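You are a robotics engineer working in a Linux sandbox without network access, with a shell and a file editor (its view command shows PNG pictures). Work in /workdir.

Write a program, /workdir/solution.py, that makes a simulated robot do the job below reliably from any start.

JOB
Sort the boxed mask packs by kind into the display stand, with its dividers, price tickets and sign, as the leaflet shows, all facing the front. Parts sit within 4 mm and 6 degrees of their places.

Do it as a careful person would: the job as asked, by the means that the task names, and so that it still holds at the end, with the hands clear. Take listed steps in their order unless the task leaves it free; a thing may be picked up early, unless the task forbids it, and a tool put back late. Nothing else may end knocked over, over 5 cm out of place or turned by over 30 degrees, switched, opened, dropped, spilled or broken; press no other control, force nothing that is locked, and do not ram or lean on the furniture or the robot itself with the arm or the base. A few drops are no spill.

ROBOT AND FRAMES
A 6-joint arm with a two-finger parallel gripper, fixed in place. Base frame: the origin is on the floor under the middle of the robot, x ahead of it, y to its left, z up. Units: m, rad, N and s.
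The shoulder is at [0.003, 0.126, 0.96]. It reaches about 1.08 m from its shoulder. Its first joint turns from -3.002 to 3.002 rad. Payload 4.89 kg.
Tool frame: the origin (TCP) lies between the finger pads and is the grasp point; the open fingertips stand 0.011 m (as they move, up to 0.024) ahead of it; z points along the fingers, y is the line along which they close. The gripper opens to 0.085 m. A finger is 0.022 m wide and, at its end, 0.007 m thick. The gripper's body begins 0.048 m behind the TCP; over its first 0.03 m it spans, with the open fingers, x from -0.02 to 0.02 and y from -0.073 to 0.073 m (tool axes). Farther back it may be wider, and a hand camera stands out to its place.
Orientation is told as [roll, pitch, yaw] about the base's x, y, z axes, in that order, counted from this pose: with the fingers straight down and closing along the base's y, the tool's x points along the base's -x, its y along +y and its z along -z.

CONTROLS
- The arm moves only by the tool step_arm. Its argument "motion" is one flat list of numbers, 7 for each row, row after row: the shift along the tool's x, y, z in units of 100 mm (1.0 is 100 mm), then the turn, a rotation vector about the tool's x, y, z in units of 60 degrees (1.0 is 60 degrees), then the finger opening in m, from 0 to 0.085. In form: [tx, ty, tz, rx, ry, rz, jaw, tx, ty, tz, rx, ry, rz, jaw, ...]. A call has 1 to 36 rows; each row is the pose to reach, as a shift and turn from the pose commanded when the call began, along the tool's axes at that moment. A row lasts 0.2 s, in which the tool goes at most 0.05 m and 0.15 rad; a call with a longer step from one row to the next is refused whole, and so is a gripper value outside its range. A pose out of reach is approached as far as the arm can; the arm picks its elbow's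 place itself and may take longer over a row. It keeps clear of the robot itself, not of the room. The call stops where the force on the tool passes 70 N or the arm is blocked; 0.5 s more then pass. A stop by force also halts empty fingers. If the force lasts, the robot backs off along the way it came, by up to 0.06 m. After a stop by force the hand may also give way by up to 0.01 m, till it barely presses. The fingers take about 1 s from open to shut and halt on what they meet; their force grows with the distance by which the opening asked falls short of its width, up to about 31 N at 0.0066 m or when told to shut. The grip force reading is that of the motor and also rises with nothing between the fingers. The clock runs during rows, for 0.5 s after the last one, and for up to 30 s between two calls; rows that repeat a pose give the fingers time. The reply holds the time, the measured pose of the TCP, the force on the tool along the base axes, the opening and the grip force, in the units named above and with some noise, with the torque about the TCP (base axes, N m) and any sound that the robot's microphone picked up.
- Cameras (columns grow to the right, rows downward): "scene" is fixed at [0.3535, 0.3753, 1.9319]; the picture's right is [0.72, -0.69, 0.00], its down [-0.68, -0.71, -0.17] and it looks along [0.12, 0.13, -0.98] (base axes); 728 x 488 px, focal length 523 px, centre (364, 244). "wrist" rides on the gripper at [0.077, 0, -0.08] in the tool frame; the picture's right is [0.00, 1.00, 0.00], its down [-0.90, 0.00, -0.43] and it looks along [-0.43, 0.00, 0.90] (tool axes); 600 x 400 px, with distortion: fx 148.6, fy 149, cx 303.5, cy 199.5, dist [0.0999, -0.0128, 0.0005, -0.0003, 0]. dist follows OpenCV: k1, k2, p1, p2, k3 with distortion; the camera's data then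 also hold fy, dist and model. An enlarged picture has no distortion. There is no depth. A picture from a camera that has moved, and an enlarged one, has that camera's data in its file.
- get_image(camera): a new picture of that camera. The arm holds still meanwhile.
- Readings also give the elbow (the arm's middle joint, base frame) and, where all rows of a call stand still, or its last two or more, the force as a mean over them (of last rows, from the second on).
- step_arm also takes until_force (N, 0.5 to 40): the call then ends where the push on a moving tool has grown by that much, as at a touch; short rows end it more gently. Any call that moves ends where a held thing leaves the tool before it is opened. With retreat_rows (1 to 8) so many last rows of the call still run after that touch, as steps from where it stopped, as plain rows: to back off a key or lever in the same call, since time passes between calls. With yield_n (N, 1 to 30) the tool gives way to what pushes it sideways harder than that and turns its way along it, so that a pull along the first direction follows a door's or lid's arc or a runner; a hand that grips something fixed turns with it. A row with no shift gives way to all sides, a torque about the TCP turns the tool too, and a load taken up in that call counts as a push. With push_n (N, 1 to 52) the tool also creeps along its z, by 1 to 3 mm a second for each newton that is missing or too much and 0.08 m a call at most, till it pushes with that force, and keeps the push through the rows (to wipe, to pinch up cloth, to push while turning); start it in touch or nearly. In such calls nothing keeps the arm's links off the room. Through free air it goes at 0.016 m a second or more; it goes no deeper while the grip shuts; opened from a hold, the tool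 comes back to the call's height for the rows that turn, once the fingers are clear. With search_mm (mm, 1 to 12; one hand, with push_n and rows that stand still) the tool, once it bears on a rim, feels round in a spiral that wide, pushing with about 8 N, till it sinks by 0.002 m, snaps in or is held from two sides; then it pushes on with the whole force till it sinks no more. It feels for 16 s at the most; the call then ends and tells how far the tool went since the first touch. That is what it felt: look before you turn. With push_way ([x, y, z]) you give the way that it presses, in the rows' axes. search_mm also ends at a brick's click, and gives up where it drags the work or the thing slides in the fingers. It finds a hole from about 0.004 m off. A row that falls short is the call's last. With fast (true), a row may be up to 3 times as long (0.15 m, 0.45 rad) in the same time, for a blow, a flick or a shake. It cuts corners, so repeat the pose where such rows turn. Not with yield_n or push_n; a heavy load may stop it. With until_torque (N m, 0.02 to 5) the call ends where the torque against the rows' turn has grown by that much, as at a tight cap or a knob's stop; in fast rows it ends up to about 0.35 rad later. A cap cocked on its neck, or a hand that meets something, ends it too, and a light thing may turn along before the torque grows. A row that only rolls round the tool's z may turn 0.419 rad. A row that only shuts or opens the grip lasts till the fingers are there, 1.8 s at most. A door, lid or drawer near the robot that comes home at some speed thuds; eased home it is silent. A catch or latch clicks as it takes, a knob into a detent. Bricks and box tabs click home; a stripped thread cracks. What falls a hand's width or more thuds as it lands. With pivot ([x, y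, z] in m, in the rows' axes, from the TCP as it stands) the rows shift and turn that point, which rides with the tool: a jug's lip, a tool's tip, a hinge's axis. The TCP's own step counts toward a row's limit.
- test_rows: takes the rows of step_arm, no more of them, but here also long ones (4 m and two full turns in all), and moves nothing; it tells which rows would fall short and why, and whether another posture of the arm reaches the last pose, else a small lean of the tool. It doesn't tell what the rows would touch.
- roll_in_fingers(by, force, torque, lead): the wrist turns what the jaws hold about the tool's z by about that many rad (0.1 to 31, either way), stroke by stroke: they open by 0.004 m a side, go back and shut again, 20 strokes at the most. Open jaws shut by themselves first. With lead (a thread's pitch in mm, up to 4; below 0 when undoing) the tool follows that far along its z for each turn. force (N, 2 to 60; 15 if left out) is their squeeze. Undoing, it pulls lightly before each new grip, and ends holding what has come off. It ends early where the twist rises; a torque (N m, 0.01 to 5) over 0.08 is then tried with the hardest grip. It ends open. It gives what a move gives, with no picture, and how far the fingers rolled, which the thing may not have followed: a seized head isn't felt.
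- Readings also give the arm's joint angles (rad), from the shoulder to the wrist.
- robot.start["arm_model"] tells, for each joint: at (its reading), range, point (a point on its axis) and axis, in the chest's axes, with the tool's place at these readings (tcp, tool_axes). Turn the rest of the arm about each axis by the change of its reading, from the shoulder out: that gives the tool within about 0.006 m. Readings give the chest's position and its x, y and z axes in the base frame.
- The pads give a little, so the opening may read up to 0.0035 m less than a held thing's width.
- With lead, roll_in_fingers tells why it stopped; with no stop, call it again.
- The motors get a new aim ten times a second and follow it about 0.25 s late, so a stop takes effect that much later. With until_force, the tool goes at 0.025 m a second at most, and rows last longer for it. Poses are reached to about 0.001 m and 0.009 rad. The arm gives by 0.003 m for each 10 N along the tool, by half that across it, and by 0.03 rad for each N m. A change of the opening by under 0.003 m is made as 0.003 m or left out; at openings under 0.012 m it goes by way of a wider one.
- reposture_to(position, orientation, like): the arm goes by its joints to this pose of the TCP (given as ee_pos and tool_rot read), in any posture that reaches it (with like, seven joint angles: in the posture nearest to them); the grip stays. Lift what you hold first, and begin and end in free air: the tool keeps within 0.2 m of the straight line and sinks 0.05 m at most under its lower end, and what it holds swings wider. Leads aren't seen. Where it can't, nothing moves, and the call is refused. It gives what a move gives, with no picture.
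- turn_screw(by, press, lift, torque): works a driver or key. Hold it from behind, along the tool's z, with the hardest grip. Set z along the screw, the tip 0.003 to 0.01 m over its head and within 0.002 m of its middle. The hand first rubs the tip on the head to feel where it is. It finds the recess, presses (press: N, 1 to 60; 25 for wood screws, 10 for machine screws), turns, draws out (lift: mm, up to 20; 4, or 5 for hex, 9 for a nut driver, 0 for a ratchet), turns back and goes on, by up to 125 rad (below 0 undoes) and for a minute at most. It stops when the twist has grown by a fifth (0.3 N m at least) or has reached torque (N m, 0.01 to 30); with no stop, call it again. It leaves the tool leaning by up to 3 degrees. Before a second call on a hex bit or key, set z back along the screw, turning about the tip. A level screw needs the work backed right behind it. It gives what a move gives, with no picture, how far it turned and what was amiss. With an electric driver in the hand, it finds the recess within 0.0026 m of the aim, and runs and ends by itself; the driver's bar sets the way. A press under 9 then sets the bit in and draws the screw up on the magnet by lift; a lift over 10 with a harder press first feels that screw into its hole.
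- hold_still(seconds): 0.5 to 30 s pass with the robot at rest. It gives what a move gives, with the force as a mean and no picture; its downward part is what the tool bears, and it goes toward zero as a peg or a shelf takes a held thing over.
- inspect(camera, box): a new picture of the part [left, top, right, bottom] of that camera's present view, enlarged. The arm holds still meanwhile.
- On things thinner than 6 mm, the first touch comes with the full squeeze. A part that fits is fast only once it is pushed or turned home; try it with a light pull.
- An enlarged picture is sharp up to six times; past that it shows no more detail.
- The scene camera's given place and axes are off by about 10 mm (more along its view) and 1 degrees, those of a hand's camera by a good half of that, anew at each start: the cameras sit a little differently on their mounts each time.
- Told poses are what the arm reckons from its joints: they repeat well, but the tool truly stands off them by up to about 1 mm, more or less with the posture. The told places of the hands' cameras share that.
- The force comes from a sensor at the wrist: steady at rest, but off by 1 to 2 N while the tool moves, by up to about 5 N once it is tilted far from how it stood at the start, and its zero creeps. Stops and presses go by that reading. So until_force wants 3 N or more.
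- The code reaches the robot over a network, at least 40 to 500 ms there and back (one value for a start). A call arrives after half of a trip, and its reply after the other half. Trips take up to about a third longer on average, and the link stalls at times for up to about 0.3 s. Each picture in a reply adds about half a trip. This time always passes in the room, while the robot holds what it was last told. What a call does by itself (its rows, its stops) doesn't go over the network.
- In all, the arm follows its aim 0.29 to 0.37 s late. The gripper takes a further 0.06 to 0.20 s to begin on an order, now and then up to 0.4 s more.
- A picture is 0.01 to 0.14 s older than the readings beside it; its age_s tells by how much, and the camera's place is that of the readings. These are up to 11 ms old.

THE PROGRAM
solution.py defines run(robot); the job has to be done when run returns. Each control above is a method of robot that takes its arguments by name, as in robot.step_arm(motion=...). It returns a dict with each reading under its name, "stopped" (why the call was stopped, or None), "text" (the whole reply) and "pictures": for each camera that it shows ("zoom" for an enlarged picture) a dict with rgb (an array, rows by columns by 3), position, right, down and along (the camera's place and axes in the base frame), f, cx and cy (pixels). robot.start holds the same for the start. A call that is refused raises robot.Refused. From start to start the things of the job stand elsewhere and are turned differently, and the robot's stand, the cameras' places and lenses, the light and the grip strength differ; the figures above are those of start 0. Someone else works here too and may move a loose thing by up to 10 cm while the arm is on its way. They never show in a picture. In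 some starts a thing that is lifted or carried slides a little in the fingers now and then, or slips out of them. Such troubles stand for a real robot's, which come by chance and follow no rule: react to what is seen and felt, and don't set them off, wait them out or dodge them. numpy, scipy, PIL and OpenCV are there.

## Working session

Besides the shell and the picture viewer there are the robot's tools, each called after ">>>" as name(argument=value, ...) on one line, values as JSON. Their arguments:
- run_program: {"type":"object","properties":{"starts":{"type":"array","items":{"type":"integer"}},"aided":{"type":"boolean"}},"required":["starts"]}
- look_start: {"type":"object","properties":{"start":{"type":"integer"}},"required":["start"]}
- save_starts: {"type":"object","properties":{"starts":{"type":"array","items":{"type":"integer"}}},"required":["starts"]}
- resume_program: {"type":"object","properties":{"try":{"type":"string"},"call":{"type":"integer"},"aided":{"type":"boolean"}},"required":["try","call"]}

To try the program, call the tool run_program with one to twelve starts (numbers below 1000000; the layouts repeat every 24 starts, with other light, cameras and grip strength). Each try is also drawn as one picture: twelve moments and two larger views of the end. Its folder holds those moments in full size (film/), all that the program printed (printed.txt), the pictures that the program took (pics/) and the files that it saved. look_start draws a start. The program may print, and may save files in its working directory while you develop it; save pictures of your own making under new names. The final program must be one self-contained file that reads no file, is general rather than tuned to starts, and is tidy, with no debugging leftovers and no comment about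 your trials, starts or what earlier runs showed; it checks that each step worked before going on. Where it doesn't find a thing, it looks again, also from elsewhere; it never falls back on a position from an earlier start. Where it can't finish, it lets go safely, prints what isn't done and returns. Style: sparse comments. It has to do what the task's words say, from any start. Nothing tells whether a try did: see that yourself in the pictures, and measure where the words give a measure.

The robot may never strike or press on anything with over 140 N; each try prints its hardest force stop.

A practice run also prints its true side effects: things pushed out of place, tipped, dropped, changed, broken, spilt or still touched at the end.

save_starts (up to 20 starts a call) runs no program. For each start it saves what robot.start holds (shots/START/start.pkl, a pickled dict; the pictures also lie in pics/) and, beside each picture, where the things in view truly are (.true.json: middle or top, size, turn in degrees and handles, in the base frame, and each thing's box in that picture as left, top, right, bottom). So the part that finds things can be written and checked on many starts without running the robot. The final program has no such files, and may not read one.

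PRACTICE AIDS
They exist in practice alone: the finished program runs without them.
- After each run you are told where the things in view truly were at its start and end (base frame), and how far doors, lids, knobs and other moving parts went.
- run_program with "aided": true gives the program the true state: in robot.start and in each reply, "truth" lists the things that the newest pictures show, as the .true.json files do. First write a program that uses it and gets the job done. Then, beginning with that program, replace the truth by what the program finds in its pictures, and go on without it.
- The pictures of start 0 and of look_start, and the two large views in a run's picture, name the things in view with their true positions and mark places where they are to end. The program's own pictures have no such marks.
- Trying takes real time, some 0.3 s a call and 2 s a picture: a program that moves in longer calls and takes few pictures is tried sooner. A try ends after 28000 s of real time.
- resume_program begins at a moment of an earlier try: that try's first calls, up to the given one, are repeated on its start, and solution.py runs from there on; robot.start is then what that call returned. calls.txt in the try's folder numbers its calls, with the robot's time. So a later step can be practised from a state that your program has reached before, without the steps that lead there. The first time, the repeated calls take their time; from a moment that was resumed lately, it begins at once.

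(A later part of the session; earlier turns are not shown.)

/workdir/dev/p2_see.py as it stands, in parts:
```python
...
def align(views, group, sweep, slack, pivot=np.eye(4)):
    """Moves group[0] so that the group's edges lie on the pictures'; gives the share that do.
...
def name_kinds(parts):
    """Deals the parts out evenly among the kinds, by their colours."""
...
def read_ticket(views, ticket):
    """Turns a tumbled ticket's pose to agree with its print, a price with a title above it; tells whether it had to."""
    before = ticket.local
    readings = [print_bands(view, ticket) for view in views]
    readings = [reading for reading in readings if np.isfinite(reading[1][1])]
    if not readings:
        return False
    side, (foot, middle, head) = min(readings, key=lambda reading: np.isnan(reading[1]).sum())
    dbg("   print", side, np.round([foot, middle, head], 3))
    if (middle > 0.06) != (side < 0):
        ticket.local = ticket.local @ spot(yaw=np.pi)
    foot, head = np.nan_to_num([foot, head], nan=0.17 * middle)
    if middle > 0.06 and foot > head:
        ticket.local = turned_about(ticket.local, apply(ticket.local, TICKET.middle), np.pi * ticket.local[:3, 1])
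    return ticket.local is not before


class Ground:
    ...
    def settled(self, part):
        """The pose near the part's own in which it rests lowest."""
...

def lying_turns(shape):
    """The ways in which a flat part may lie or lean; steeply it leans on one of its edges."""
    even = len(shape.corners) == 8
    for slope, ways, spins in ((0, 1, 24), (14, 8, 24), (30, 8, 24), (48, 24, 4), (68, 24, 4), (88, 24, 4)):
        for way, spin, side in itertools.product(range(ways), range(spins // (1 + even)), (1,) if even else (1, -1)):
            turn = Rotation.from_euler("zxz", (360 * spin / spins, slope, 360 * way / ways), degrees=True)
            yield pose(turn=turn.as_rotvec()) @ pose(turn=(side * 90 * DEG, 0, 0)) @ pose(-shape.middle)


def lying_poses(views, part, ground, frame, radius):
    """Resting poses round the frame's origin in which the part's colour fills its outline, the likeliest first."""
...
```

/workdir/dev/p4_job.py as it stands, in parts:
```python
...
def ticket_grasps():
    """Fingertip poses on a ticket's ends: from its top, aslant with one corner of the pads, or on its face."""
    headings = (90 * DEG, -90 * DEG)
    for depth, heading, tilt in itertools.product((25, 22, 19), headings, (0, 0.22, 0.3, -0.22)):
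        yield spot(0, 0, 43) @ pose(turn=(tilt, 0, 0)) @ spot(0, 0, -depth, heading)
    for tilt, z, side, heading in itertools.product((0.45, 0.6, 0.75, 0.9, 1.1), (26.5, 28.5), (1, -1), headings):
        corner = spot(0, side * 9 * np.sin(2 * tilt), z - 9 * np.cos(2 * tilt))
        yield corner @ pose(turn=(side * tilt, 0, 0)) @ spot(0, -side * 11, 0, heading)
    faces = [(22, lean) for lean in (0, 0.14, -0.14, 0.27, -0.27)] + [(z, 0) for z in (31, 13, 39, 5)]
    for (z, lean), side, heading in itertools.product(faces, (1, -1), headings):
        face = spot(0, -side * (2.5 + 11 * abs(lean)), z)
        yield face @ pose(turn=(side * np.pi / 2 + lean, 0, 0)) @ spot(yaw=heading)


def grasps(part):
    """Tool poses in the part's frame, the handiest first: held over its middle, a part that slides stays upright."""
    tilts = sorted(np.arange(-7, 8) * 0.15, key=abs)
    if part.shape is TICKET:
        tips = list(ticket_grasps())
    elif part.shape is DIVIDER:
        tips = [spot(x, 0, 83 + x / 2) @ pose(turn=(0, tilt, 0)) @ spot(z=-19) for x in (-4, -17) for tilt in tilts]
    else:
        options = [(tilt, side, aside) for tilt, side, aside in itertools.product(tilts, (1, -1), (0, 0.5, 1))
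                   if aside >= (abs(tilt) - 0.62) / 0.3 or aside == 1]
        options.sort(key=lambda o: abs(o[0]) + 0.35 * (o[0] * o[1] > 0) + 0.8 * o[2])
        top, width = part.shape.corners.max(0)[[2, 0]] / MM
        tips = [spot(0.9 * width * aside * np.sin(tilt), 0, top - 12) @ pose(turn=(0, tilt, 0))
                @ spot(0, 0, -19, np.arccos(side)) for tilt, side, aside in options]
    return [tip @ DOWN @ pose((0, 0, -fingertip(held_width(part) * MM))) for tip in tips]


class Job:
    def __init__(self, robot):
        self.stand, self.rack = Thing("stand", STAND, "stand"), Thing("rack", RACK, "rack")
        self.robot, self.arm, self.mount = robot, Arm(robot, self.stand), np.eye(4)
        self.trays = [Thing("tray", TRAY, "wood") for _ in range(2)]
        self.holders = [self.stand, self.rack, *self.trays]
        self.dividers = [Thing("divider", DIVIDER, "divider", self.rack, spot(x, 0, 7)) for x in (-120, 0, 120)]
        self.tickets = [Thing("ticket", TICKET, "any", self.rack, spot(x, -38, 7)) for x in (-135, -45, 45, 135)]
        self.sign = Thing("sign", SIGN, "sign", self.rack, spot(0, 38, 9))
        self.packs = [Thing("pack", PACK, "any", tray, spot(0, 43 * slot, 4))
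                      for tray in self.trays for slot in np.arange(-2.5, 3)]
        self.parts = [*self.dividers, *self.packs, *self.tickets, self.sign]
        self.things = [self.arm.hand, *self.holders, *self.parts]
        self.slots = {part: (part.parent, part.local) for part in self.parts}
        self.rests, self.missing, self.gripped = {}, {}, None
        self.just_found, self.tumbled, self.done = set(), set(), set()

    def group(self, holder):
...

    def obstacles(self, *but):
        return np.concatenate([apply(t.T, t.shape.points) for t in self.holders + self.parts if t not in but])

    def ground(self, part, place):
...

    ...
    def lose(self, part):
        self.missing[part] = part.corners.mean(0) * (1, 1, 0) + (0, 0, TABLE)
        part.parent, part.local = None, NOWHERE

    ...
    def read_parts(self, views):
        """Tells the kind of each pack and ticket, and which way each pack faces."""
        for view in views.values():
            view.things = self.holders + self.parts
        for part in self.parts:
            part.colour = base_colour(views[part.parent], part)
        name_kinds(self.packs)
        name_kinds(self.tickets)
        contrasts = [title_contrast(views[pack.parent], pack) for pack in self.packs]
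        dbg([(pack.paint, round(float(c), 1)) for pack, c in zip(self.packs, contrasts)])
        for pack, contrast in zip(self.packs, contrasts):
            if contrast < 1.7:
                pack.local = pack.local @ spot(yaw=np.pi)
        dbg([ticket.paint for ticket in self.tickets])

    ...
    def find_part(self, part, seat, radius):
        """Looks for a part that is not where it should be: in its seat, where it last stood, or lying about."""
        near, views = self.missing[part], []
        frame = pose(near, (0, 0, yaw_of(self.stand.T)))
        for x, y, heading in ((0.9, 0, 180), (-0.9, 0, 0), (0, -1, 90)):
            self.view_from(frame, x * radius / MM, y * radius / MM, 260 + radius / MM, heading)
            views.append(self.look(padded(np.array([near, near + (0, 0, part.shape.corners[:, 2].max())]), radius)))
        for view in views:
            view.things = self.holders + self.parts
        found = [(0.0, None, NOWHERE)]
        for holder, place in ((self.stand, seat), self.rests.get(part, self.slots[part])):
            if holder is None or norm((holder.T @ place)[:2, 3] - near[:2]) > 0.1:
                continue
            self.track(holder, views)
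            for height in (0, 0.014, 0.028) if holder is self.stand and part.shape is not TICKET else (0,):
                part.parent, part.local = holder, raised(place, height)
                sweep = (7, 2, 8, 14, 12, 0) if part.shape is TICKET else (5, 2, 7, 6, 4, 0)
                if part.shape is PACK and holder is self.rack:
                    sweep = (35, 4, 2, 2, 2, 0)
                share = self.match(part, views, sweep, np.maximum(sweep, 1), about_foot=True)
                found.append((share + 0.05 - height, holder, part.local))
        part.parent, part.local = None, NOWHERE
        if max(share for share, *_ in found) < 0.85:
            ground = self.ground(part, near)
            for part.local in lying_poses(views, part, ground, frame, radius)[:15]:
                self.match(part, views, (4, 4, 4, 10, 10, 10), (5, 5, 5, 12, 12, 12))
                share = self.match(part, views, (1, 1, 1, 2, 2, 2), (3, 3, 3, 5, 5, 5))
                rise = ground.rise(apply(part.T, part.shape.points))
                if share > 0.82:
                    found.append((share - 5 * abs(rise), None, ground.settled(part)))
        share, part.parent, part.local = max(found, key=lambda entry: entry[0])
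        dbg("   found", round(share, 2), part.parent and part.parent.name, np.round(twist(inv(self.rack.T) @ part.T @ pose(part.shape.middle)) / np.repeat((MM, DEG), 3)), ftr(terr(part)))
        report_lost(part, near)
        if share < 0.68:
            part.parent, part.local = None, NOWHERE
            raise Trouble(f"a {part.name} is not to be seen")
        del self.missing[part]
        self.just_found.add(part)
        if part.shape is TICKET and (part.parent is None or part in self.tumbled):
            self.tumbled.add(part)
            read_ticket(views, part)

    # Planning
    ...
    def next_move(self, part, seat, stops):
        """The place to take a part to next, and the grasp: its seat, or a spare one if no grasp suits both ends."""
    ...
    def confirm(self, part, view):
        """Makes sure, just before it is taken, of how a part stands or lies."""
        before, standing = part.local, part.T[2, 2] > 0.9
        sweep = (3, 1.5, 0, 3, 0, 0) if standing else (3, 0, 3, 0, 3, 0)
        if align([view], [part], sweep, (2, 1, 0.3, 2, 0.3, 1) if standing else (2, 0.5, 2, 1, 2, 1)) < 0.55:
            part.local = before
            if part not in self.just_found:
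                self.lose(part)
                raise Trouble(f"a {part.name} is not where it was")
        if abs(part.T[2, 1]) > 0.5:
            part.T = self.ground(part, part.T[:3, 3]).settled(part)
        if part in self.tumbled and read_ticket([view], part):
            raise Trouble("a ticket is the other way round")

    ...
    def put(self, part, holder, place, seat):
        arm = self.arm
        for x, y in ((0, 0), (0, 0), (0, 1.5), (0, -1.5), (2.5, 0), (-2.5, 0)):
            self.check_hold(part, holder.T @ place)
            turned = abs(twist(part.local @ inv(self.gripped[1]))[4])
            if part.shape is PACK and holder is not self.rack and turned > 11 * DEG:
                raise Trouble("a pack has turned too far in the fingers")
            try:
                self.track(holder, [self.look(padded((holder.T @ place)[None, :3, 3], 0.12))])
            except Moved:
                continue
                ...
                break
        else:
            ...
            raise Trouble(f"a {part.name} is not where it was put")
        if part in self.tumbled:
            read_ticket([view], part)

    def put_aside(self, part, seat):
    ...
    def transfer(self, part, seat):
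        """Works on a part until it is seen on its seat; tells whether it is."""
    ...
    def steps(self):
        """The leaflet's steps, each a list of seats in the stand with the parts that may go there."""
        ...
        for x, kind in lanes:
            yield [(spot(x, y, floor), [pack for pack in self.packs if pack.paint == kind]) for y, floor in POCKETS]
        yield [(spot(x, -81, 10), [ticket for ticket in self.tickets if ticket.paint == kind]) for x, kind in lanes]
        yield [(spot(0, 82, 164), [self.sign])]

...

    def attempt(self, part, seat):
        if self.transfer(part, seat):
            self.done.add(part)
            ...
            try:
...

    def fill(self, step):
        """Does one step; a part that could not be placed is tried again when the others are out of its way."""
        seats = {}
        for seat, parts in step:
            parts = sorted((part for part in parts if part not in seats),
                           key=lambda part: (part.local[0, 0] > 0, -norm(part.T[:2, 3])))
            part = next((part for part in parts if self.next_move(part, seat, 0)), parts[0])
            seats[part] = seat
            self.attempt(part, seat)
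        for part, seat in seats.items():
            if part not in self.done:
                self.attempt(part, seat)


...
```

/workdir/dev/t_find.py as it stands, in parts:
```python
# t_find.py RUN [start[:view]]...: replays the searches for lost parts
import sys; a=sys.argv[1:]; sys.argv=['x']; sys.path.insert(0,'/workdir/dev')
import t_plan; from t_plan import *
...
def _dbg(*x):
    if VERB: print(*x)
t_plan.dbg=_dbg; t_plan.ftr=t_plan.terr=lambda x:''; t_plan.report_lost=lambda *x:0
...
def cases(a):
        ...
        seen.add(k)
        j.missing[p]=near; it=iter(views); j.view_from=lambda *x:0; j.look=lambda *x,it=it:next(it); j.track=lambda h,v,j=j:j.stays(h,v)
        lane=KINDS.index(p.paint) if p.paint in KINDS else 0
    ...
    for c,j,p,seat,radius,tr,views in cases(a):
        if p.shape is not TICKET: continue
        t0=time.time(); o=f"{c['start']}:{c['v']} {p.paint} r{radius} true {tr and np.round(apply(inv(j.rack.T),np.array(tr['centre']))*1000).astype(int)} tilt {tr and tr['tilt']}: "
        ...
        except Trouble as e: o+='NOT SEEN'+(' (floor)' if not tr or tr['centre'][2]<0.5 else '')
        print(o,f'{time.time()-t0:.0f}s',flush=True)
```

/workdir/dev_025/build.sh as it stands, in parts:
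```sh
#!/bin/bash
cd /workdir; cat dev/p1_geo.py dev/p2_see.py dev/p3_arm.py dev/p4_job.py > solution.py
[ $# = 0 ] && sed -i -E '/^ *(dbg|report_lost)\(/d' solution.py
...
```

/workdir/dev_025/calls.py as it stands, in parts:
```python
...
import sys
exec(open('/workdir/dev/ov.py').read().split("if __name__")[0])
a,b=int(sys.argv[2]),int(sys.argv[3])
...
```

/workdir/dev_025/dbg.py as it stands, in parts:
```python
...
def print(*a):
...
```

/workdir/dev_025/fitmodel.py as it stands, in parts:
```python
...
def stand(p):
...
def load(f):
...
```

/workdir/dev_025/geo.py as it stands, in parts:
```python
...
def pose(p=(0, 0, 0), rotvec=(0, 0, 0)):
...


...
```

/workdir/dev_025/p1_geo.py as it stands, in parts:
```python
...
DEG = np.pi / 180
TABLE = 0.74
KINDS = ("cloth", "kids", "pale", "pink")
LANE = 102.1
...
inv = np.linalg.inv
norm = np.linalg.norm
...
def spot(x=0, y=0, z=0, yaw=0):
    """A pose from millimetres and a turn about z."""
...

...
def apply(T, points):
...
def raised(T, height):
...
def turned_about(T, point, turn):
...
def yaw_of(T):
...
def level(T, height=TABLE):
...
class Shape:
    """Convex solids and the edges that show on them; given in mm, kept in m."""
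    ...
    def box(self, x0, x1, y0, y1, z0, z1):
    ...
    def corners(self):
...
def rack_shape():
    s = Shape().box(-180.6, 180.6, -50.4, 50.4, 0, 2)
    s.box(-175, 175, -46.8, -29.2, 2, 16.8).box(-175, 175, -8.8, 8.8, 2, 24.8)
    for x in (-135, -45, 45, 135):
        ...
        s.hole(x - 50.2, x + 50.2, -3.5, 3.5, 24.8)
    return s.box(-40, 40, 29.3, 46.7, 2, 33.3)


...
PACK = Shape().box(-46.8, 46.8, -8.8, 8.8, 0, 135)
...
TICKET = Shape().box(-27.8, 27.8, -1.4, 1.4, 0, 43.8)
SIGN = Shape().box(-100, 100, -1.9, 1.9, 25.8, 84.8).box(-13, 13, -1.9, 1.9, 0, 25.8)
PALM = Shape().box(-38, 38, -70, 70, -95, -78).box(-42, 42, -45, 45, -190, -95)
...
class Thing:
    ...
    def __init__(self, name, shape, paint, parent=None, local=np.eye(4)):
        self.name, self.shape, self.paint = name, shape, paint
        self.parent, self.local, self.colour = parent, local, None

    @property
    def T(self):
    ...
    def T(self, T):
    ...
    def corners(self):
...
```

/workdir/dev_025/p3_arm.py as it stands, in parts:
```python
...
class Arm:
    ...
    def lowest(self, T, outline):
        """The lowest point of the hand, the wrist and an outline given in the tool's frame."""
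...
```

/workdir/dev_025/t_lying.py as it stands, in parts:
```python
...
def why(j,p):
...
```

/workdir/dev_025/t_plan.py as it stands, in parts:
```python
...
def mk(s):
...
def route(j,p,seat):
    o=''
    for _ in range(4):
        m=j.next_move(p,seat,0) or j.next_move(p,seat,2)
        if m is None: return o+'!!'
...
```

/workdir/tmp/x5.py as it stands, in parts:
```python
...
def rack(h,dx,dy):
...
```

```bash
cd /workdir; python - <<'EOF'
def edit(p,*pairs):
    s=open(p).read()
    for a,b in pairs:
        assert s.count(a)==1,(s.count(a),a)
        s=s.replace(a,b)
    open(p,'w').write(s)
edit('dev/p1_geo.py',
('''    s = Shape().box(-180.6, 180.6, -50.4, 50.4, 0, 2)
    s.box(-175, 175, -46.8, -29.2, 2, 16.8).box(-175, 175, -8.8, 8.8, 2, 24.8)''','''    s = Shape().box(-180.3, 180.3, -50.2, 50.2, 0, 4.5)
    s.box(-175, 175, -46.8, -29.2, 4.5, 16.8).box(-175, 175, -8.8, 8.8, 4.5, 24.8)'''),
('29.3, 46.7, 2, 33.3','29.3, 46.7, 4.5, 33.3'),
('''SIGN = Shape()''','''UPSIDE_DOWN = turned_about(np.eye(4), TICKET.middle, (0, np.pi, 0))
SIGN = Shape()'''),
('''        self.parent, self.local, self.colour = parent, local, None
''','''        self.parent, self.local = parent, local
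        self.colour, self.tumbled = None, False
'''))
edit('dev/p2_see.py',
('''    if not readings:
        return False
''','''    if not (ticket.tumbled and readings):
        return False
'''),
('''    foot, head = np.nan_to_num([foot, head], nan=0.17 * middle)
    if middle > 0.06 and foot > head:
        ticket.local = turned_about(ticket.local, apply(ticket.local, TICKET.middle), np.pi * ticket.local[:3, 1])
''','''    if middle > 0.06:
        ticket.tumbled = not (foot > 5 * head or head > 5 * foot)
        foot, head = np.nan_to_num([foot, head], nan=0.17 * middle)
        if foot > head:
            ticket.local = ticket.local @ UPSIDE_DOWN
'''))
edit('dev/p4_job.py',
('''    faces = [(22, lean) for lean in (0, 0.14, -0.14, 0.27, -0.27)] + [(z, 0) for z in (31, 13, 39, 5)]
''','''    faces = [(22, 0), (22, 0.14), (22, 0.27), (31, 0), (39, 0)]
'''),
('''        tips = list(ticket_grasps())
''','''        tips = [way @ tip for tip in ticket_grasps() for way in (np.eye(4), UPSIDE_DOWN)]
'''),
('''        self.just_found, self.tumbled, self.done = set(), set(), set()
''','''        self.just_found, self.seats, self.done = set(), {}, set()
'''),
('''        name_kinds(self.tickets)
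''','''        name_kinds(self.tickets)
        for ticket in self.tickets:
            # The print pales a ticket's front; its back has the colour of its packs.
            ticket.colour = (ticket.colour + np.median([pack.colour for pack in self.of_kind(ticket.paint)], 0)) / 2
'''),
('''    def obstacles(self, *but):''','''    def of_kind(self, kind, shape=PACK):
        return [part for part in self.parts if part.paint == kind and part.shape is shape]

    def obstacles(self, *but):'''),
('(7, 2, 8, 14, 12, 0)','(7, 2, 10, 14, 20, 0)'),
('''        if part.shape is TICKET and (part.parent is None or part in self.tumbled):
            self.tumbled.add(part)
            read_ticket(views, part)
''','''        if part.shape is TICKET and part.parent is None:
            part.tumbled, part.local = True, part.local @ UPSIDE_DOWN if part.T[2, 2] < 0 else part.local
            read_ticket(views, part)
'''),
('part.local, part.T[2, 2] > 0.9','part.local, abs(part.T[2, 2]) > 0.9'),
('''        if part in self.tumbled and read_ticket([view], part):''','''        if part.shape is TICKET and read_ticket([view], part):'''),
('''        if part in self.tumbled:
            read_ticket([view], part)
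''',''),
('''[pack for pack in self.packs if pack.paint == kind]) for y''','''self.of_kind(kind)) for y'''),
('''[ticket for ticket in self.tickets if ticket.paint == kind]) for x''','''self.of_kind(kind, TICKET)) for x'''),
('''    def attempt(self, part, seat):
        if self.transfer(part, seat):''','''    def attempt(self, part):
        if self.transfer(part, self.seats[part]):'''),
('''        """Does one step; a part that could not be placed is tried again when the others are out of its way."""
        seats = {}
        for seat, parts in step:
            parts = sorted((part for part in parts if part not in seats),
                           key=lambda part: (part.local[0, 0] > 0, -norm(part.T[:2, 3])))
            part = next((part for part in parts if self.next_move(part, seat, 0)), parts[0])
            seats[part] = seat
            self.attempt(part, seat)
        for part, seat in seats.items():
            if part not in self.done:
                self.attempt(part, seat)
''','''        """Does one step; a part that could not be placed is tried again now that others are out of its way."""
        for seat, parts in step:
            parts = sorted((part for part in parts if part not in self.seats),
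                           key=lambda part: (part.local[0, 0] > 0, -norm(part.T[:2, 3])))
            part = next((part for part in parts if self.next_move(part, seat, 0)), parts[0])
            self.seats[part] = seat
            self.attempt(part)
        for part in self.seats:
            if part not in self.done and (part not in self.missing or any(part in parts for _, parts in step)):
                self.attempt(part)
'''))
EOF
sed -i 's/for i,col in c\[.colours.\].items(): j.things\[i\].colour=col/for i,col in c["colours"].items(): j.things[i].colour=col\n        if p.shape is TICKET: p.colour=(p.colour+np.median([q.colour for q in j.of_kind(p.paint)],0))\/2/' dev/t_find.py
(timeout 570 python dev/t_find.py 026 > tmp/f1.txt 2>&1 &) ; timeout 570 python dev/t_find.py 025,022 > tmp/f2.txt 2>&1; cat tmp/f1.txt tmp/f2.txt
```

```text
129:106 cloth r0.12 true [-97  62   4] tilt 82: None err [0 0 0] tilt 82 15s
129:111 kids r0.12 true [-51  81  15] tilt 69: None err [0 1 1] tilt 69 18s
129:120 pale r0.12 true [113  57   4] tilt 98: None err [0 1 0] tilt 98 11s
130:121 pink r0.12 true [ 11 101  27] tilt 90: None err [0 0 0] tilt 90 21s
131:106 cloth r0.12 true [ 49 -20  24] tilt 79: None err [1 0 0] tilt 77 11s
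131:126 kids r0.12 true [-132   73    1] tilt 90: None err [ 0 -2 -1] tilt 90 11s
131:151 pink r0.12 true [-45 -16  24] tilt 73: None err [1 0 0] tilt 77 12s
132:119 cloth r0.12 true [ 45 -45  18] tilt 90: None err [-1 -1  0] tilt 87 13s
132:139 kids r0.12 true [-121  -23   27] tilt 0: None err [-1 -1  0] tilt 0 14s
132:144 pale r0.12 true [ 306 -145 -738] tilt 90: NOT SEEN (floor) 12s
132:147 pale r0.16 true [ 305 -139 -739] tilt 90: NOT SEEN (floor) 16s
132:150 pale r0.24 true [ 306 -139 -739] tilt 90: NOT SEEN (floor) 29s
132:155 pink r0.12 true [-46 -38  29] tilt 4: rack err [-2 -1  1] tilt 2 1s
133:110 cloth r0.12 true [-22  22  25] tilt 31: None err [-1  0  1] tilt 35 16s
133:115 kids r0.12 true [-106   68    3] tilt 83: None err [-1  0  0] tilt 84 14s
133:118 kids r0.16 true [-106   68    4] tilt 83: None err [0 1 0] tilt 85 17s
133:121 kids r0.24 true [-106   68    4] tilt 83: None err [0 1 0] tilt 85 30s
133:126 pale r0.12 true [94 -8 25] tilt 90: None err [0 0 0] tilt 91 13s
134:114 cloth r0.12 true [ 47 -19  23] tilt 73: None err [0 0 0] tilt 78 14s
134:144 kids r0.12 true [-135  -42   34] tilt 15: rack err [-2  3 17] tilt 14 WRONG 16s
134:147 kids r0.16 true [-134  -42   34] tilt 15: None err [ 4  4 -1] tilt 11 WRONG 19s
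134:152 pale r0.12 true [ 281 -324 -738] tilt 90: NOT SEEN (floor) 13s
134:155 pale r0.16 true [ 284 -323 -738] tilt 90: rack err [ -90 -297 -760] tilt 18 WRONG 15s
134:158 pale r0.24 true [ 284 -323 -738] tilt 90: rack err [ -90 -296 -759] tilt 21 WRONG 31s
134:164 pink r0.12 true [173 165  29] tilt 0: stand err [1 0 1] tilt 0 1s
135:106 cloth r0.12 true [ 46 -37  29] tilt 0: rack err [-1  1 -1] tilt 2 1s
135:116 kids r0.12 true [-198   62    4] tilt 97: None err [0 1 3] tilt 90 15s
135:136 pale r0.12 true [139 -21  24] tilt 78: None err [0 0 1] tilt 79 11s
135:157 pink r0.12 true [154 136  32] tilt 48: None err [-1  1 -3] tilt 56 12s
136:116 pale r0.12 true [166  87   0] tilt 90: None err [0 0 0] tilt 90 13s
137:137 kids r0.12 true [-126   34    6] tilt 90: None err [-2  1  1] tilt 91 11s
137:143 pale r0.12 true [ 49 149  21] tilt 127: None err [-2  1  0] tilt 124 13s
137:146 pale r0.16 true [ 49 149  21] tilt 127: None err [-1  1  1] tilt 123 15s
137:152 pink r0.12 true [140 133  30] tilt 0: stand err [-1  1  1] tilt 1 1s
138:111 kids r0.12 true [-122  -29   22] tilt 79: None err [0 1 0] tilt 78 9s
138:131 pale r0.12 true [106  17  27] tilt 0: NOT SEEN 13s
138:134 pale r0.16 true [106  17  26] tilt 0: stand err [-24 -95   9] tilt 10 WRONG 15s
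138:137 pale r0.24 true [106  17  26] tilt 0: stand err [-22 -91   5] tilt 19 WRONG 27s
112:116 pale r0.12 true [136 -79   1] tilt 90: None err [ 1 -2  0] tilt 90 15s
116:117 kids r0.12 true [-61 102  33] tilt 48: None err [-1 -1 -2] tilt 58 19s
116:120 kids r0.16 true [-61 102  33] tilt 48: None err [-1 -1 -2] tilt 55 18s
116:123 kids r0.24 true [-61 102  33] tilt 48: None err [-1  0 -3] tilt 56 39s
125:125 pale r0.12 true [ 54 129  31] tilt 0: stand err [ 1 -2  1] tilt 0 1s
34:107 cloth r0.12 true [-181  119    5] tilt 101: None err [0 0 0] tilt 79 15s
34:112 kids r0.12 true [-135  -38   29] tilt 0: rack err [0 0 0] tilt 1 1s
34:128 pale r0.12 true [13 13 22] tilt 42: None err [-107   90   16] tilt 90 WRONG 13s
34:133 pink r0.12 true [ -92 -153 -738] tilt 90: NOT SEEN (floor) 13s
34:136 pink r0.16 true [ -93 -150 -739] tilt 90: NOT SEEN (floor) 17s
34:139 pink r0.24 true [ -93 -149 -740] tilt 90: NOT SEEN (floor) 28s
35:111 kids r0.12 true [-101  -80    2] tilt 90: None err [ 0  1 -1] tilt 90 12s
35:119 kids r0.12 true [-97 -79   1] tilt 90: None err [ 0  1 -1] tilt 90 13s
35:131 kids r0.12 true [-82 -77   1] tilt 90: None err [ 0  1 -1] tilt 90 14s
35:135 kids r0.12 true [-72 -75   1] tilt 90: None err [ 0  1 -1] tilt 90 13s
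37:111 kids r0.12 true [-148  -79    1] tilt 90: None err [ 0 -1 -1] tilt 90 10s
37:115 kids r0.12 true [-151  -78    1] tilt 90: None err [-1 -1 -1] tilt 90 11s
37:127 kids r0.12 true [-145  -76    1] tilt 90: None err [ 0  0 -1] tilt 90 11s
37:138 kids r0.12 true [-318   76   42] tilt 90: None err [-1 -1 -1] tilt 90 12s
38:106 cloth r0.12 true [-110  110    0] tilt 90: None err [ 0  1 -1] tilt 90 14s
38:116 pale r0.12 true [139 -37  34] tilt 11: rack err [1 0 1] tilt 9 1s
39:106 cloth r0.12 true [ 90 -99   1] tilt 90: None err [ 1  0 -1] tilt 90 14s
39:111 kids r0.12 true [38 85  0] tilt 90: None err [ 1  0 -1] tilt 90 12s
39:117 pale r0.12 true [ 48 133  31] tilt 4: stand err [1 1 0] tilt 4 1s
41:133 cloth r0.12 true [ 47 -64  11] tilt 115: None err [1 0 1] tilt 68 13s
41:138 kids r0.12 true [-133   52    5] tilt 101: None err [0 1 0] tilt 99 16s
41:141 kids r0.16 true [-134   52    5] tilt 101: None err [0 1 1] tilt 98 17s
46:123 pale r0.12 true [136 -38  29] tilt 0: rack err [2 0 1] tilt 2 1s
46:144 pink r0.12 true [ 221 -101    2] tilt 90: NOT SEEN 13s
46:147 pink r0.16 true [ 221 -101    2] tilt 90: NOT SEEN 21s
46:150 pink r0.24 true [ 221 -101    2] tilt 90: None err [ 1  0 -1] tilt 89 32s
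48:390 cloth r0.12 true [ 53 -33  40] tilt 75: NOT SEEN 13s
48:393 cloth r0.16 true [ 53 -33  39] tilt 75: rack err [ 12 -13   7] tilt 14 WRONG 17s
48:396 cloth r0.24 true [ 53 -33  39] tilt 75: NOT SEEN 28s
48:401 kids r0.12 true [-235  -27    0] tilt 90: None err [-1  1 -1] tilt 90 13s
48:431 pale r0.12 true [266 -67   2] tilt 90: NOT SEEN 12s
48:434 pale r0.16 true [266 -66   1] tilt 90: None err [ 0  1 -1] tilt 90 15s
48:449 pale r0.12 true [ 43 109  32] tilt 0: stand err [-1  0  1] tilt 0 1s
48:455 pink r0.12 true [-94 -70   4] tilt 97: None err [0 0 0] tilt 82 12s
48:460 pink r0.12 true [-255  100    1] tilt 90: None err [ 0  1 -1] tilt 90 12s
```

```bash
cd /workdir; cat > dev/ed.py <<'EOF'
def edit(p,*pairs):
    p='/workdir/dev/'+p+'.py'; s=open(p).read()
    for a,b in pairs:
        assert s.count(a)==1,(s.count(a),a)
        s=s.replace(a,b)
    open(p,'w').write(s)
EOF
python - <<'EOF'
import sys; sys.path.insert(0,'/workdir/dev')
from ed import edit
edit('p4_job',('''            for height in (0, 0.014, 0.028) if holder is self.stand and part.shape is not TICKET else (0,):
                part.parent, part.local = holder, raised(place, height)
                sweep = (7, 2, 10, 14, 20, 0) if part.shape is TICKET else (5, 2, 7, 6, 4, 0)
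                if part.shape is PACK and holder is self.rack:
                    sweep = (35, 4, 2, 2, 2, 0)
''','''            heights, sweep = (0, 0.014, 0.028) if holder is self.stand else (0,), (5, 2, 7, 6, 4, 0)
            if part.shape is TICKET:
                heights, sweep = (0, 0.006), (6, 2, 3, 14, 20, 0)
            if part.shape is PACK and holder is self.rack:
                sweep = (35, 4, 2, 2, 2, 0)
            for height in heights:
                part.parent, part.local = holder, raised(place, height)
'''))
EOF
sed -i "s/^    if VERB: print(\*x)/    if VERB: print(*x)\n    if x[0]=='   found': LAST[:]=[x[1]]/; s/^VERB=\[\]/VERB=[]; LAST=[]/; s/print(o,f'/print(o,LAST,f'/" dev/t_find.py
(timeout 570 python dev/t_find.py 026 132:155 132:144 132:150 134:144 134:147 134:152 134:155 134:158 134:164 135:106 137:152 138 129:111 > tmp/f1.txt 2>&1 &) ; timeout 570 python dev/t_find.py 025,022 125 34:112 34:128 38:116 39:117 46:123 48:390 48:393 48:396 48:449 116:117 > tmp/f2.txt 2>&1; sleep 100; cat tmp/f1.txt tmp/f2.txt
```

```text
129:111 kids r0.12 true [-51  81  15] tilt 69: None err [0 1 1] tilt 69 [np.float64(0.99)] 17s
132:144 pale r0.12 true [ 306 -145 -738] tilt 90: NOT SEEN (floor) [0.54] 12s
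132:150 pale r0.24 true [ 306 -139 -739] tilt 90: rack err [  44 -179 -763] tilt 28 WRONG [0.74] 29s
132:155 pink r0.12 true [-46 -38  29] tilt 4: rack err [-2 -1  0] tilt 3 [0.97] 1s
134:144 kids r0.12 true [-135  -42   34] tilt 15: rack err [-4  4  0] tilt 15 WRONG [0.74] 14s
134:147 kids r0.16 true [-134  -42   34] tilt 15: rack err [1 0 1] tilt 14 [1.01] 0s
134:152 pale r0.12 true [ 281 -324 -738] tilt 90: NOT SEEN (floor) [0.24] 10s
134:155 pale r0.16 true [ 284 -323 -738] tilt 90: NOT SEEN (floor) [0.56] 16s
134:158 pale r0.24 true [ 284 -323 -738] tilt 90: rack err [ -91 -295 -765] tilt 21 WRONG [0.71] 26s
134:164 pink r0.12 true [173 165  29] tilt 0: stand err [1 0 1] tilt 0 [1.05] 1s
135:106 cloth r0.12 true [ 46 -37  29] tilt 0: rack err [-1  0 -1] tilt 2 [1.01] 1s
137:152 pink r0.12 true [140 133  30] tilt 0: stand err [-1  2  0] tilt 1 [1.03] 1s
138:111 kids r0.12 true [-122  -29   22] tilt 79: None err [0 1 0] tilt 78 [np.float64(0.97)] 9s
138:131 pale r0.12 true [106  17  27] tilt 0: NOT SEEN [0.55] 10s
138:134 pale r0.16 true [106  17  26] tilt 0: NOT SEEN [0.52] 14s
138:137 pale r0.24 true [106  17  26] tilt 0: stand err [-22 -91  -3] tilt 19 WRONG [0.79] 25s
116:117 kids r0.12 true [-61 102  33] tilt 48: None err [-1 -1 -2] tilt 58 [np.float64(0.97)] 18s
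125:125 pale r0.12 true [ 54 129  31] tilt 0: stand err [ 1 -2  0] tilt 2 [1.04] 1s
34:112 kids r0.12 true [-135  -38   29] tilt 0: rack err [-1  1 -2] tilt 6 [1.02] 1s
34:128 pale r0.12 true [13 13 22] tilt 42: None err [-107   90   16] tilt 90 WRONG [np.float64(0.96)] 13s
38:116 pale r0.12 true [139 -37  34] tilt 11: rack err [1 0 2] tilt 9 [1.05] 1s
39:117 pale r0.12 true [ 48 133  31] tilt 4: stand err [1 1 0] tilt 4 [1.02] 1s
46:123 pale r0.12 true [136 -38  29] tilt 0: rack err [2 0 1] tilt 2 [1.05] 1s
48:390 cloth r0.12 true [ 53 -33  40] tilt 75: NOT SEEN [0.39] 12s
48:393 cloth r0.16 true [ 53 -33  39] tilt 75: rack err [ 10 -10   5] tilt 21 WRONG [0.85] 16s
48:396 cloth r0.24 true [ 53 -33  39] tilt 75: rack err [16 -1  5] tilt 14 WRONG [0.75] 34s
48:449 pale r0.12 true [ 43 109  32] tilt 0: stand err [-1  0  1] tilt 0 [1.02] 1s
```

```bash
cd /workdir; python - <<'EOF'
import sys; sys.path.insert(0,'/workdir/dev')
from ed import edit
edit('p4_job',('for share, *_ in found) < 0.85:','for share, *_ in found) < 0.9:'),('        if share < 0.68:','        if share < (0.86 if part.shape is TICKET else 0.68):'))
EOF
grep -vE "^   \[v|HELD|colour|^grip|mouth|^gauge|   off|^scene|^mount|^\[" runs/026_start132/dbg.txt | awk '/left the tool/{f=1} f' | head -24 | cut -c1-190; grep -n "found\|\[v" runs/026_start132/dbg.txt | awk '/\[v/{v=$2} /found/{print "   ",v,$3,$4}' | head -5; ls runs/026_start132/film | head -30
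```

```text
   <call 244 t=568.8 F=[-0.9, 0.6, -1.3] heard: thud | stopped in row 13: the held thing left the tool; the commanded pose is now the measured one
a pack slipped out of the fingers
   found 0.0 None [   68.  -646. -1672.    -0.     0.    46.]  TRUE-EST 657.0 266.0 1743.5 -38.0 tilt 0/0.0
LOST boxed pale mask pack stand frame [ 92. -78.  88.] from drop [10. -1. 88.] yaw 0 tilt 0
a pack is not to be seen
   found 0.0 None [   68.  -646. -1672.    -0.     0.    46.]  TRUE-EST 657.0 266.0 1743.5 -38.0 tilt 0/0.0
LOST boxed pale mask pack stand frame [ 92. -78.  88.] from drop [10. -1. 88.] yaw 0 tilt 0
a pack is not to be seen
   found 0.0 None [   68.  -646. -1672.    -0.     0.    46.]  TRUE-EST 657.0 266.0 1743.5 -38.0 tilt 0/0.0
LOST boxed pale mask pack stand frame [ 92. -78.  88.] from drop [10. -1. 88.] yaw 0 tilt 0
a pack is not to be seen
   found 0.0 None [   68.  -646. -1672.    -0.     0.    46.]  TRUE-EST 657.0 266.0 1743.5 -38.0 tilt 0/0.0
LOST boxed pale mask pack stand frame [ 92. -78.  88.] from drop [10. -1. 88.] yaw 0 tilt 0
a pack is not to be seen
   found 0.0 None [   68.  -646. -1672.    -0.     0.    46.]  TRUE-EST 657.0 266.0 1743.5 -38.0 tilt 0/0.0
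LOST boxed pale mask pack stand frame [ 92. -78.  88.] from drop [10. -1. 88.] yaw 0 tilt 0
a pack is not to be seen
   found 0.0 None [   68.  -646. -1672.    -0.     0.    46.]  TRUE-EST 657.0 266.0 1743.5 -38.0 tilt 0/0.0
LOST boxed pale mask pack stand frame [ 92. -78.  88.] from drop [10. -1. 88.] yaw 0 tilt 0
a pack is not to be seen
=== pack pink stand [153. -35.   8.] grasp [ 0.  0. -1.] -1.0
   <call 304 t=774.7 F=[-0.9, 0.4, -0.2] stopped in row 22: the force on the tool changed by as much as was asked; the commanded pose now lies on the row's line, as far along as the tool got
seated [-0.9  0.4  5.   0.2  0.2  0.1]  TRUE-EST -59.5 -43.5 7.6 -0.0 tilt 0/0.2
=== pack pink stand [153.   3.  30.] grasp [ 0.  0. -1.] -1.0
    [v81 0.0 None
    [v84 0.0 None
    [v87 0.0 None
    [v90 0.0 None
    [v93 0.0 None
00_0s.png
01_45s.png
02_101s.png
03_151s.png
04_250s.png
05_348s.png
06_542s.png
07_769s.png
08_962s.png
09_1146s.png
10_1429s.png
11_1660s.png
```

```bash
cd /workdir; python - <<'EOF'
import sys; sys.path.insert(0,'/workdir/dev')
from ed import edit
edit('p4_job',
('''        self.missing[part] = part.corners.mean(0) * (1, 1, 0) + (0, 0, TABLE)
''','''        self.missing[part] = level(part.T @ pose(part.shape.middle))
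'''),
('''        near, views = self.missing[part], []
''','''        near, views = self.missing[part][:3, 3], []
'''),
('''            for part.local in lying_poses(views, part, ground, frame, radius)[:15]:
''','''            standing = standing_poses(views, part, ground, self.missing[part])
            for part.local in standing + lying_poses(views, part, ground, frame, radius)[:15]:
'''))
edit('p2_see',
('''def lying_turns(shape):''','''def standing_poses(views, part, ground, place):
    """Where a part that fell here may have come down on its foot: one pose for each low ledge nearby."""
    poses = []
    for height in np.unique(np.round(ground.heights[225:275, 225:275] / 0.004)) * 0.004:
        part.local = level(place, height)
        if height < TABLE + 0.06 and align(views, [part], (50, 50, 0, 0, 0, 10), (50, 50, 3, 1, 1, 10)) > 0.6:
            poses.append(part.local)
    return poses


def lying_turns(shape):'''))
edit('t_find',("j.missing[p]=near;","j.missing[p]=pose(near,(0,0,yaw_of(j.stand.T)));"),("if p.shape is not TICKET: continue","if p.shape is not TICKET and len(a)<2: continue"))
EOF
python dev/t_find.py 026 132:81 138:131 -v | grep -v "print" | head -50
```

```text
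   colour pack pale 1.0
   colour pack pale 1.0
   colour pack pale 1.0
   colour pack pale 1.0
   found 0.87 None [108.  87.  88.   0.   0.   1.] 
132:81 pale r0.12 true [108  85  87] tilt 0: None err [-1  0 -1] tilt 0 [np.float64(0.87)] 15s
   colour ticket pale 0.98
   colour ticket pale 0.98
   colour ticket pale 0.98
   colour ticket pale 0.98
   colour ticket pale 0.96
   colour ticket pale 0.97
   colour ticket pale 0.96
   colour ticket pale 0.96
   colour ticket pale 0.93
   colour ticket pale 0.94
   found 0.96 None [107.  16.  27.  -0.  -0.  -0.] 
138:131 pale r0.12 true [106  17  27] tilt 0: None err [0 1 0] tilt 0 [np.float64(0.96)] 10s
```

```bash
cd /workdir; python - <<'EOF'
import sys; sys.path.insert(0,'/workdir/dev')
from ed import edit
edit('p2_see',
('''        """The pose near the part's own in which it rests lowest."""
''','''        """The pose near a lying part's own in which it rests lowest."""
        if abs(part.T[2, 1]) < 0.5:
            return part.T
'''))
edit('p4_job',('''        if abs(part.T[2, 1]) > 0.5:
            part.T = self.ground(part, part.T[:3, 3]).settled(part)
''','''        if not standing:
            part.T = self.ground(part, part.T[:3, 3]).settled(part)
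'''))
EOF
cat > dev/t_route.py <<'EOF'
# t_route.py RUNS [cases]: search + route for the lost tickets
import sys; sys.path.insert(0,'/workdir/dev')
from t_find import *
from t_lying import why
import os
fn='/workdir/tmp/found.pkl'; F=pickle.load(open(fn,'rb')) if os.path.exists(fn) else {}
for c,j,p,seat,radius,tr,views in cases(a):
    if not tr or tr['centre'][2]<0.5 or radius>0.12 or p.shape is not TICKET: continue
    k=c['start'],c['v']
    if k not in F:
        try: j.find_part(p,seat,radius); F[k]=p.parent and j.things.index(p.parent),p.local
        except Trouble: F[k]=None
        pickle.dump(F,open(fn,'wb'))
    if F[k] is None: print(k,'not seen'); continue
    if F[k][0]: continue
    p.parent,p.local=None,F[k][1]; t0=time.time(); m=p.T@pose(p.shape.middle)
    print(k,p.paint,np.round((inv(j.rack.T)@m)[:3,3]*1000),'tilt %d/%d'%(np.arccos(m[2,2])/DEG,tr['tilt']),end=' ')
    r=route(j,p,seat)
    if '!!' in r:
        p.parent,p.local=None,F[k][1]
        for t in j.tickets:
            if t is not p: t.parent,t.local=j.stand,spot((KINDS.index(t.paint)-1.5)*LANE,-81,10)
        j.sign.parent,j.sign.local=j.stand,spot(0,82,164); w=why(j,p); r=route(j,p,seat); r='LATER '+r+(str(w) if '!!' in r else '')
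    print(r,'%.0fs'%(time.time()-t0),flush=True)
EOF
sed -i 's/for _ in range(4):/for _ in range(6):/; s/j.next_move(p,seat,2)/j.next_move(p,seat,3)/' dev/t_plan.py; sed -i 's/^import sys; a=sys.argv\[1:\]; sys.argv=\[.x.\]; sys.path/import sys; a=sys.argv[1:]; sys.argv=["x"]; sys.path/' dev/t_lying.py
(timeout 1500 python dev/t_route.py 026 > tmp/r1.txt 2>&1 &); cat > tmp/x6.py <<'EOF'
import sys; a=sys.argv[1:]; sys.argv=['x']; sys.path.insert(0,'/workdir/dev')
from t_plan import *
def flat(x,y,z,yaw,up,slope=0): return spot(x,y,z+1.4,yaw*DEG)@pose(turn=(-up*90*DEG+slope*DEG,0,0))@spot(z=-22)
for s in map(int,a):
    j=mk(s); seats={}
    for seat,parts in sum(list(j.steps())[:5],[]):
        p=next(p for p in parts if p not in seats); seats[p]=seat; p.parent,p.local=j.stand,seat
    p=j.tickets[2]; seat=spot(-153,-81,10); o=f'{s}: '; t0=time.time()
    for name,P,T in [('rail up',None,j.rack.T@flat(45,-3,24.8,0,1)),('slot upside down',j.rack,spot(45,-38,7)@UPSIDE_DOWN)]:
        p.parent,p.local=P,T; o+=f'{name}: {route(j,p,seat)} | '
    print(o,f'{time.time()-t0:.0f}s',flush=True)
EOF
timeout 560 python tmp/x6.py 23 0 22 17 14 5 9 12 19 20 2 7; cat tmp/r1.txt
```

```text
23: rail up: !! | slot upside down: !! |  6s
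0: rail up: F90d41>t>F34d29>r>F13d25 | slot upside down: !! |  18s
22: rail up: F90d41>t>F34d29>r>F13d25 | slot upside down: !! |  25s
17: rail up: F90d41>t>F43d30 | slot upside down: !! |  18s
14: rail up: F90d41>t>F43d30>r>F13d19 | slot upside down: !! |  16s
5: rail up: F90d41>t>F34d29>r>F13d25 | slot upside down: !! |  20s
9: rail up: F90d41>t>F43d30>r>F13d25 | slot upside down: !! |  21s
12: rail up: F90d41>t>F34d29>r>F13d25 | slot upside down: !! |  19s
19: rail up: F90d41>t>F34d29 | slot upside down: !! |  18s
20: rail up: F90d41>t>F34d29>r>F13d25 | slot upside down: !! |  20s
2: rail up: F90d41>t>F43d30>r>F13d25 | slot upside down: !! |  32s
7: rail up: F90d41>t>F34d29>r>F13d25 | slot upside down: !! |  20s
(129, 106) cloth [-97.  62.   4.] tilt 81/82 LATER F-90d41>t>B-34d29>r>F13d25 35s
(129, 111) kids [-50.  81.  14.] tilt 68/69 LATER F90d24>t>F43d30 36s
(129, 120) pale [114.  57.   5.] tilt 98/98 LATER F90d41>t>F43d30 35s
(130, 121) pink [ 11. 101.  27.] tilt 89/90 LATER !!{'table': 112, 'span': 56} 49s
```

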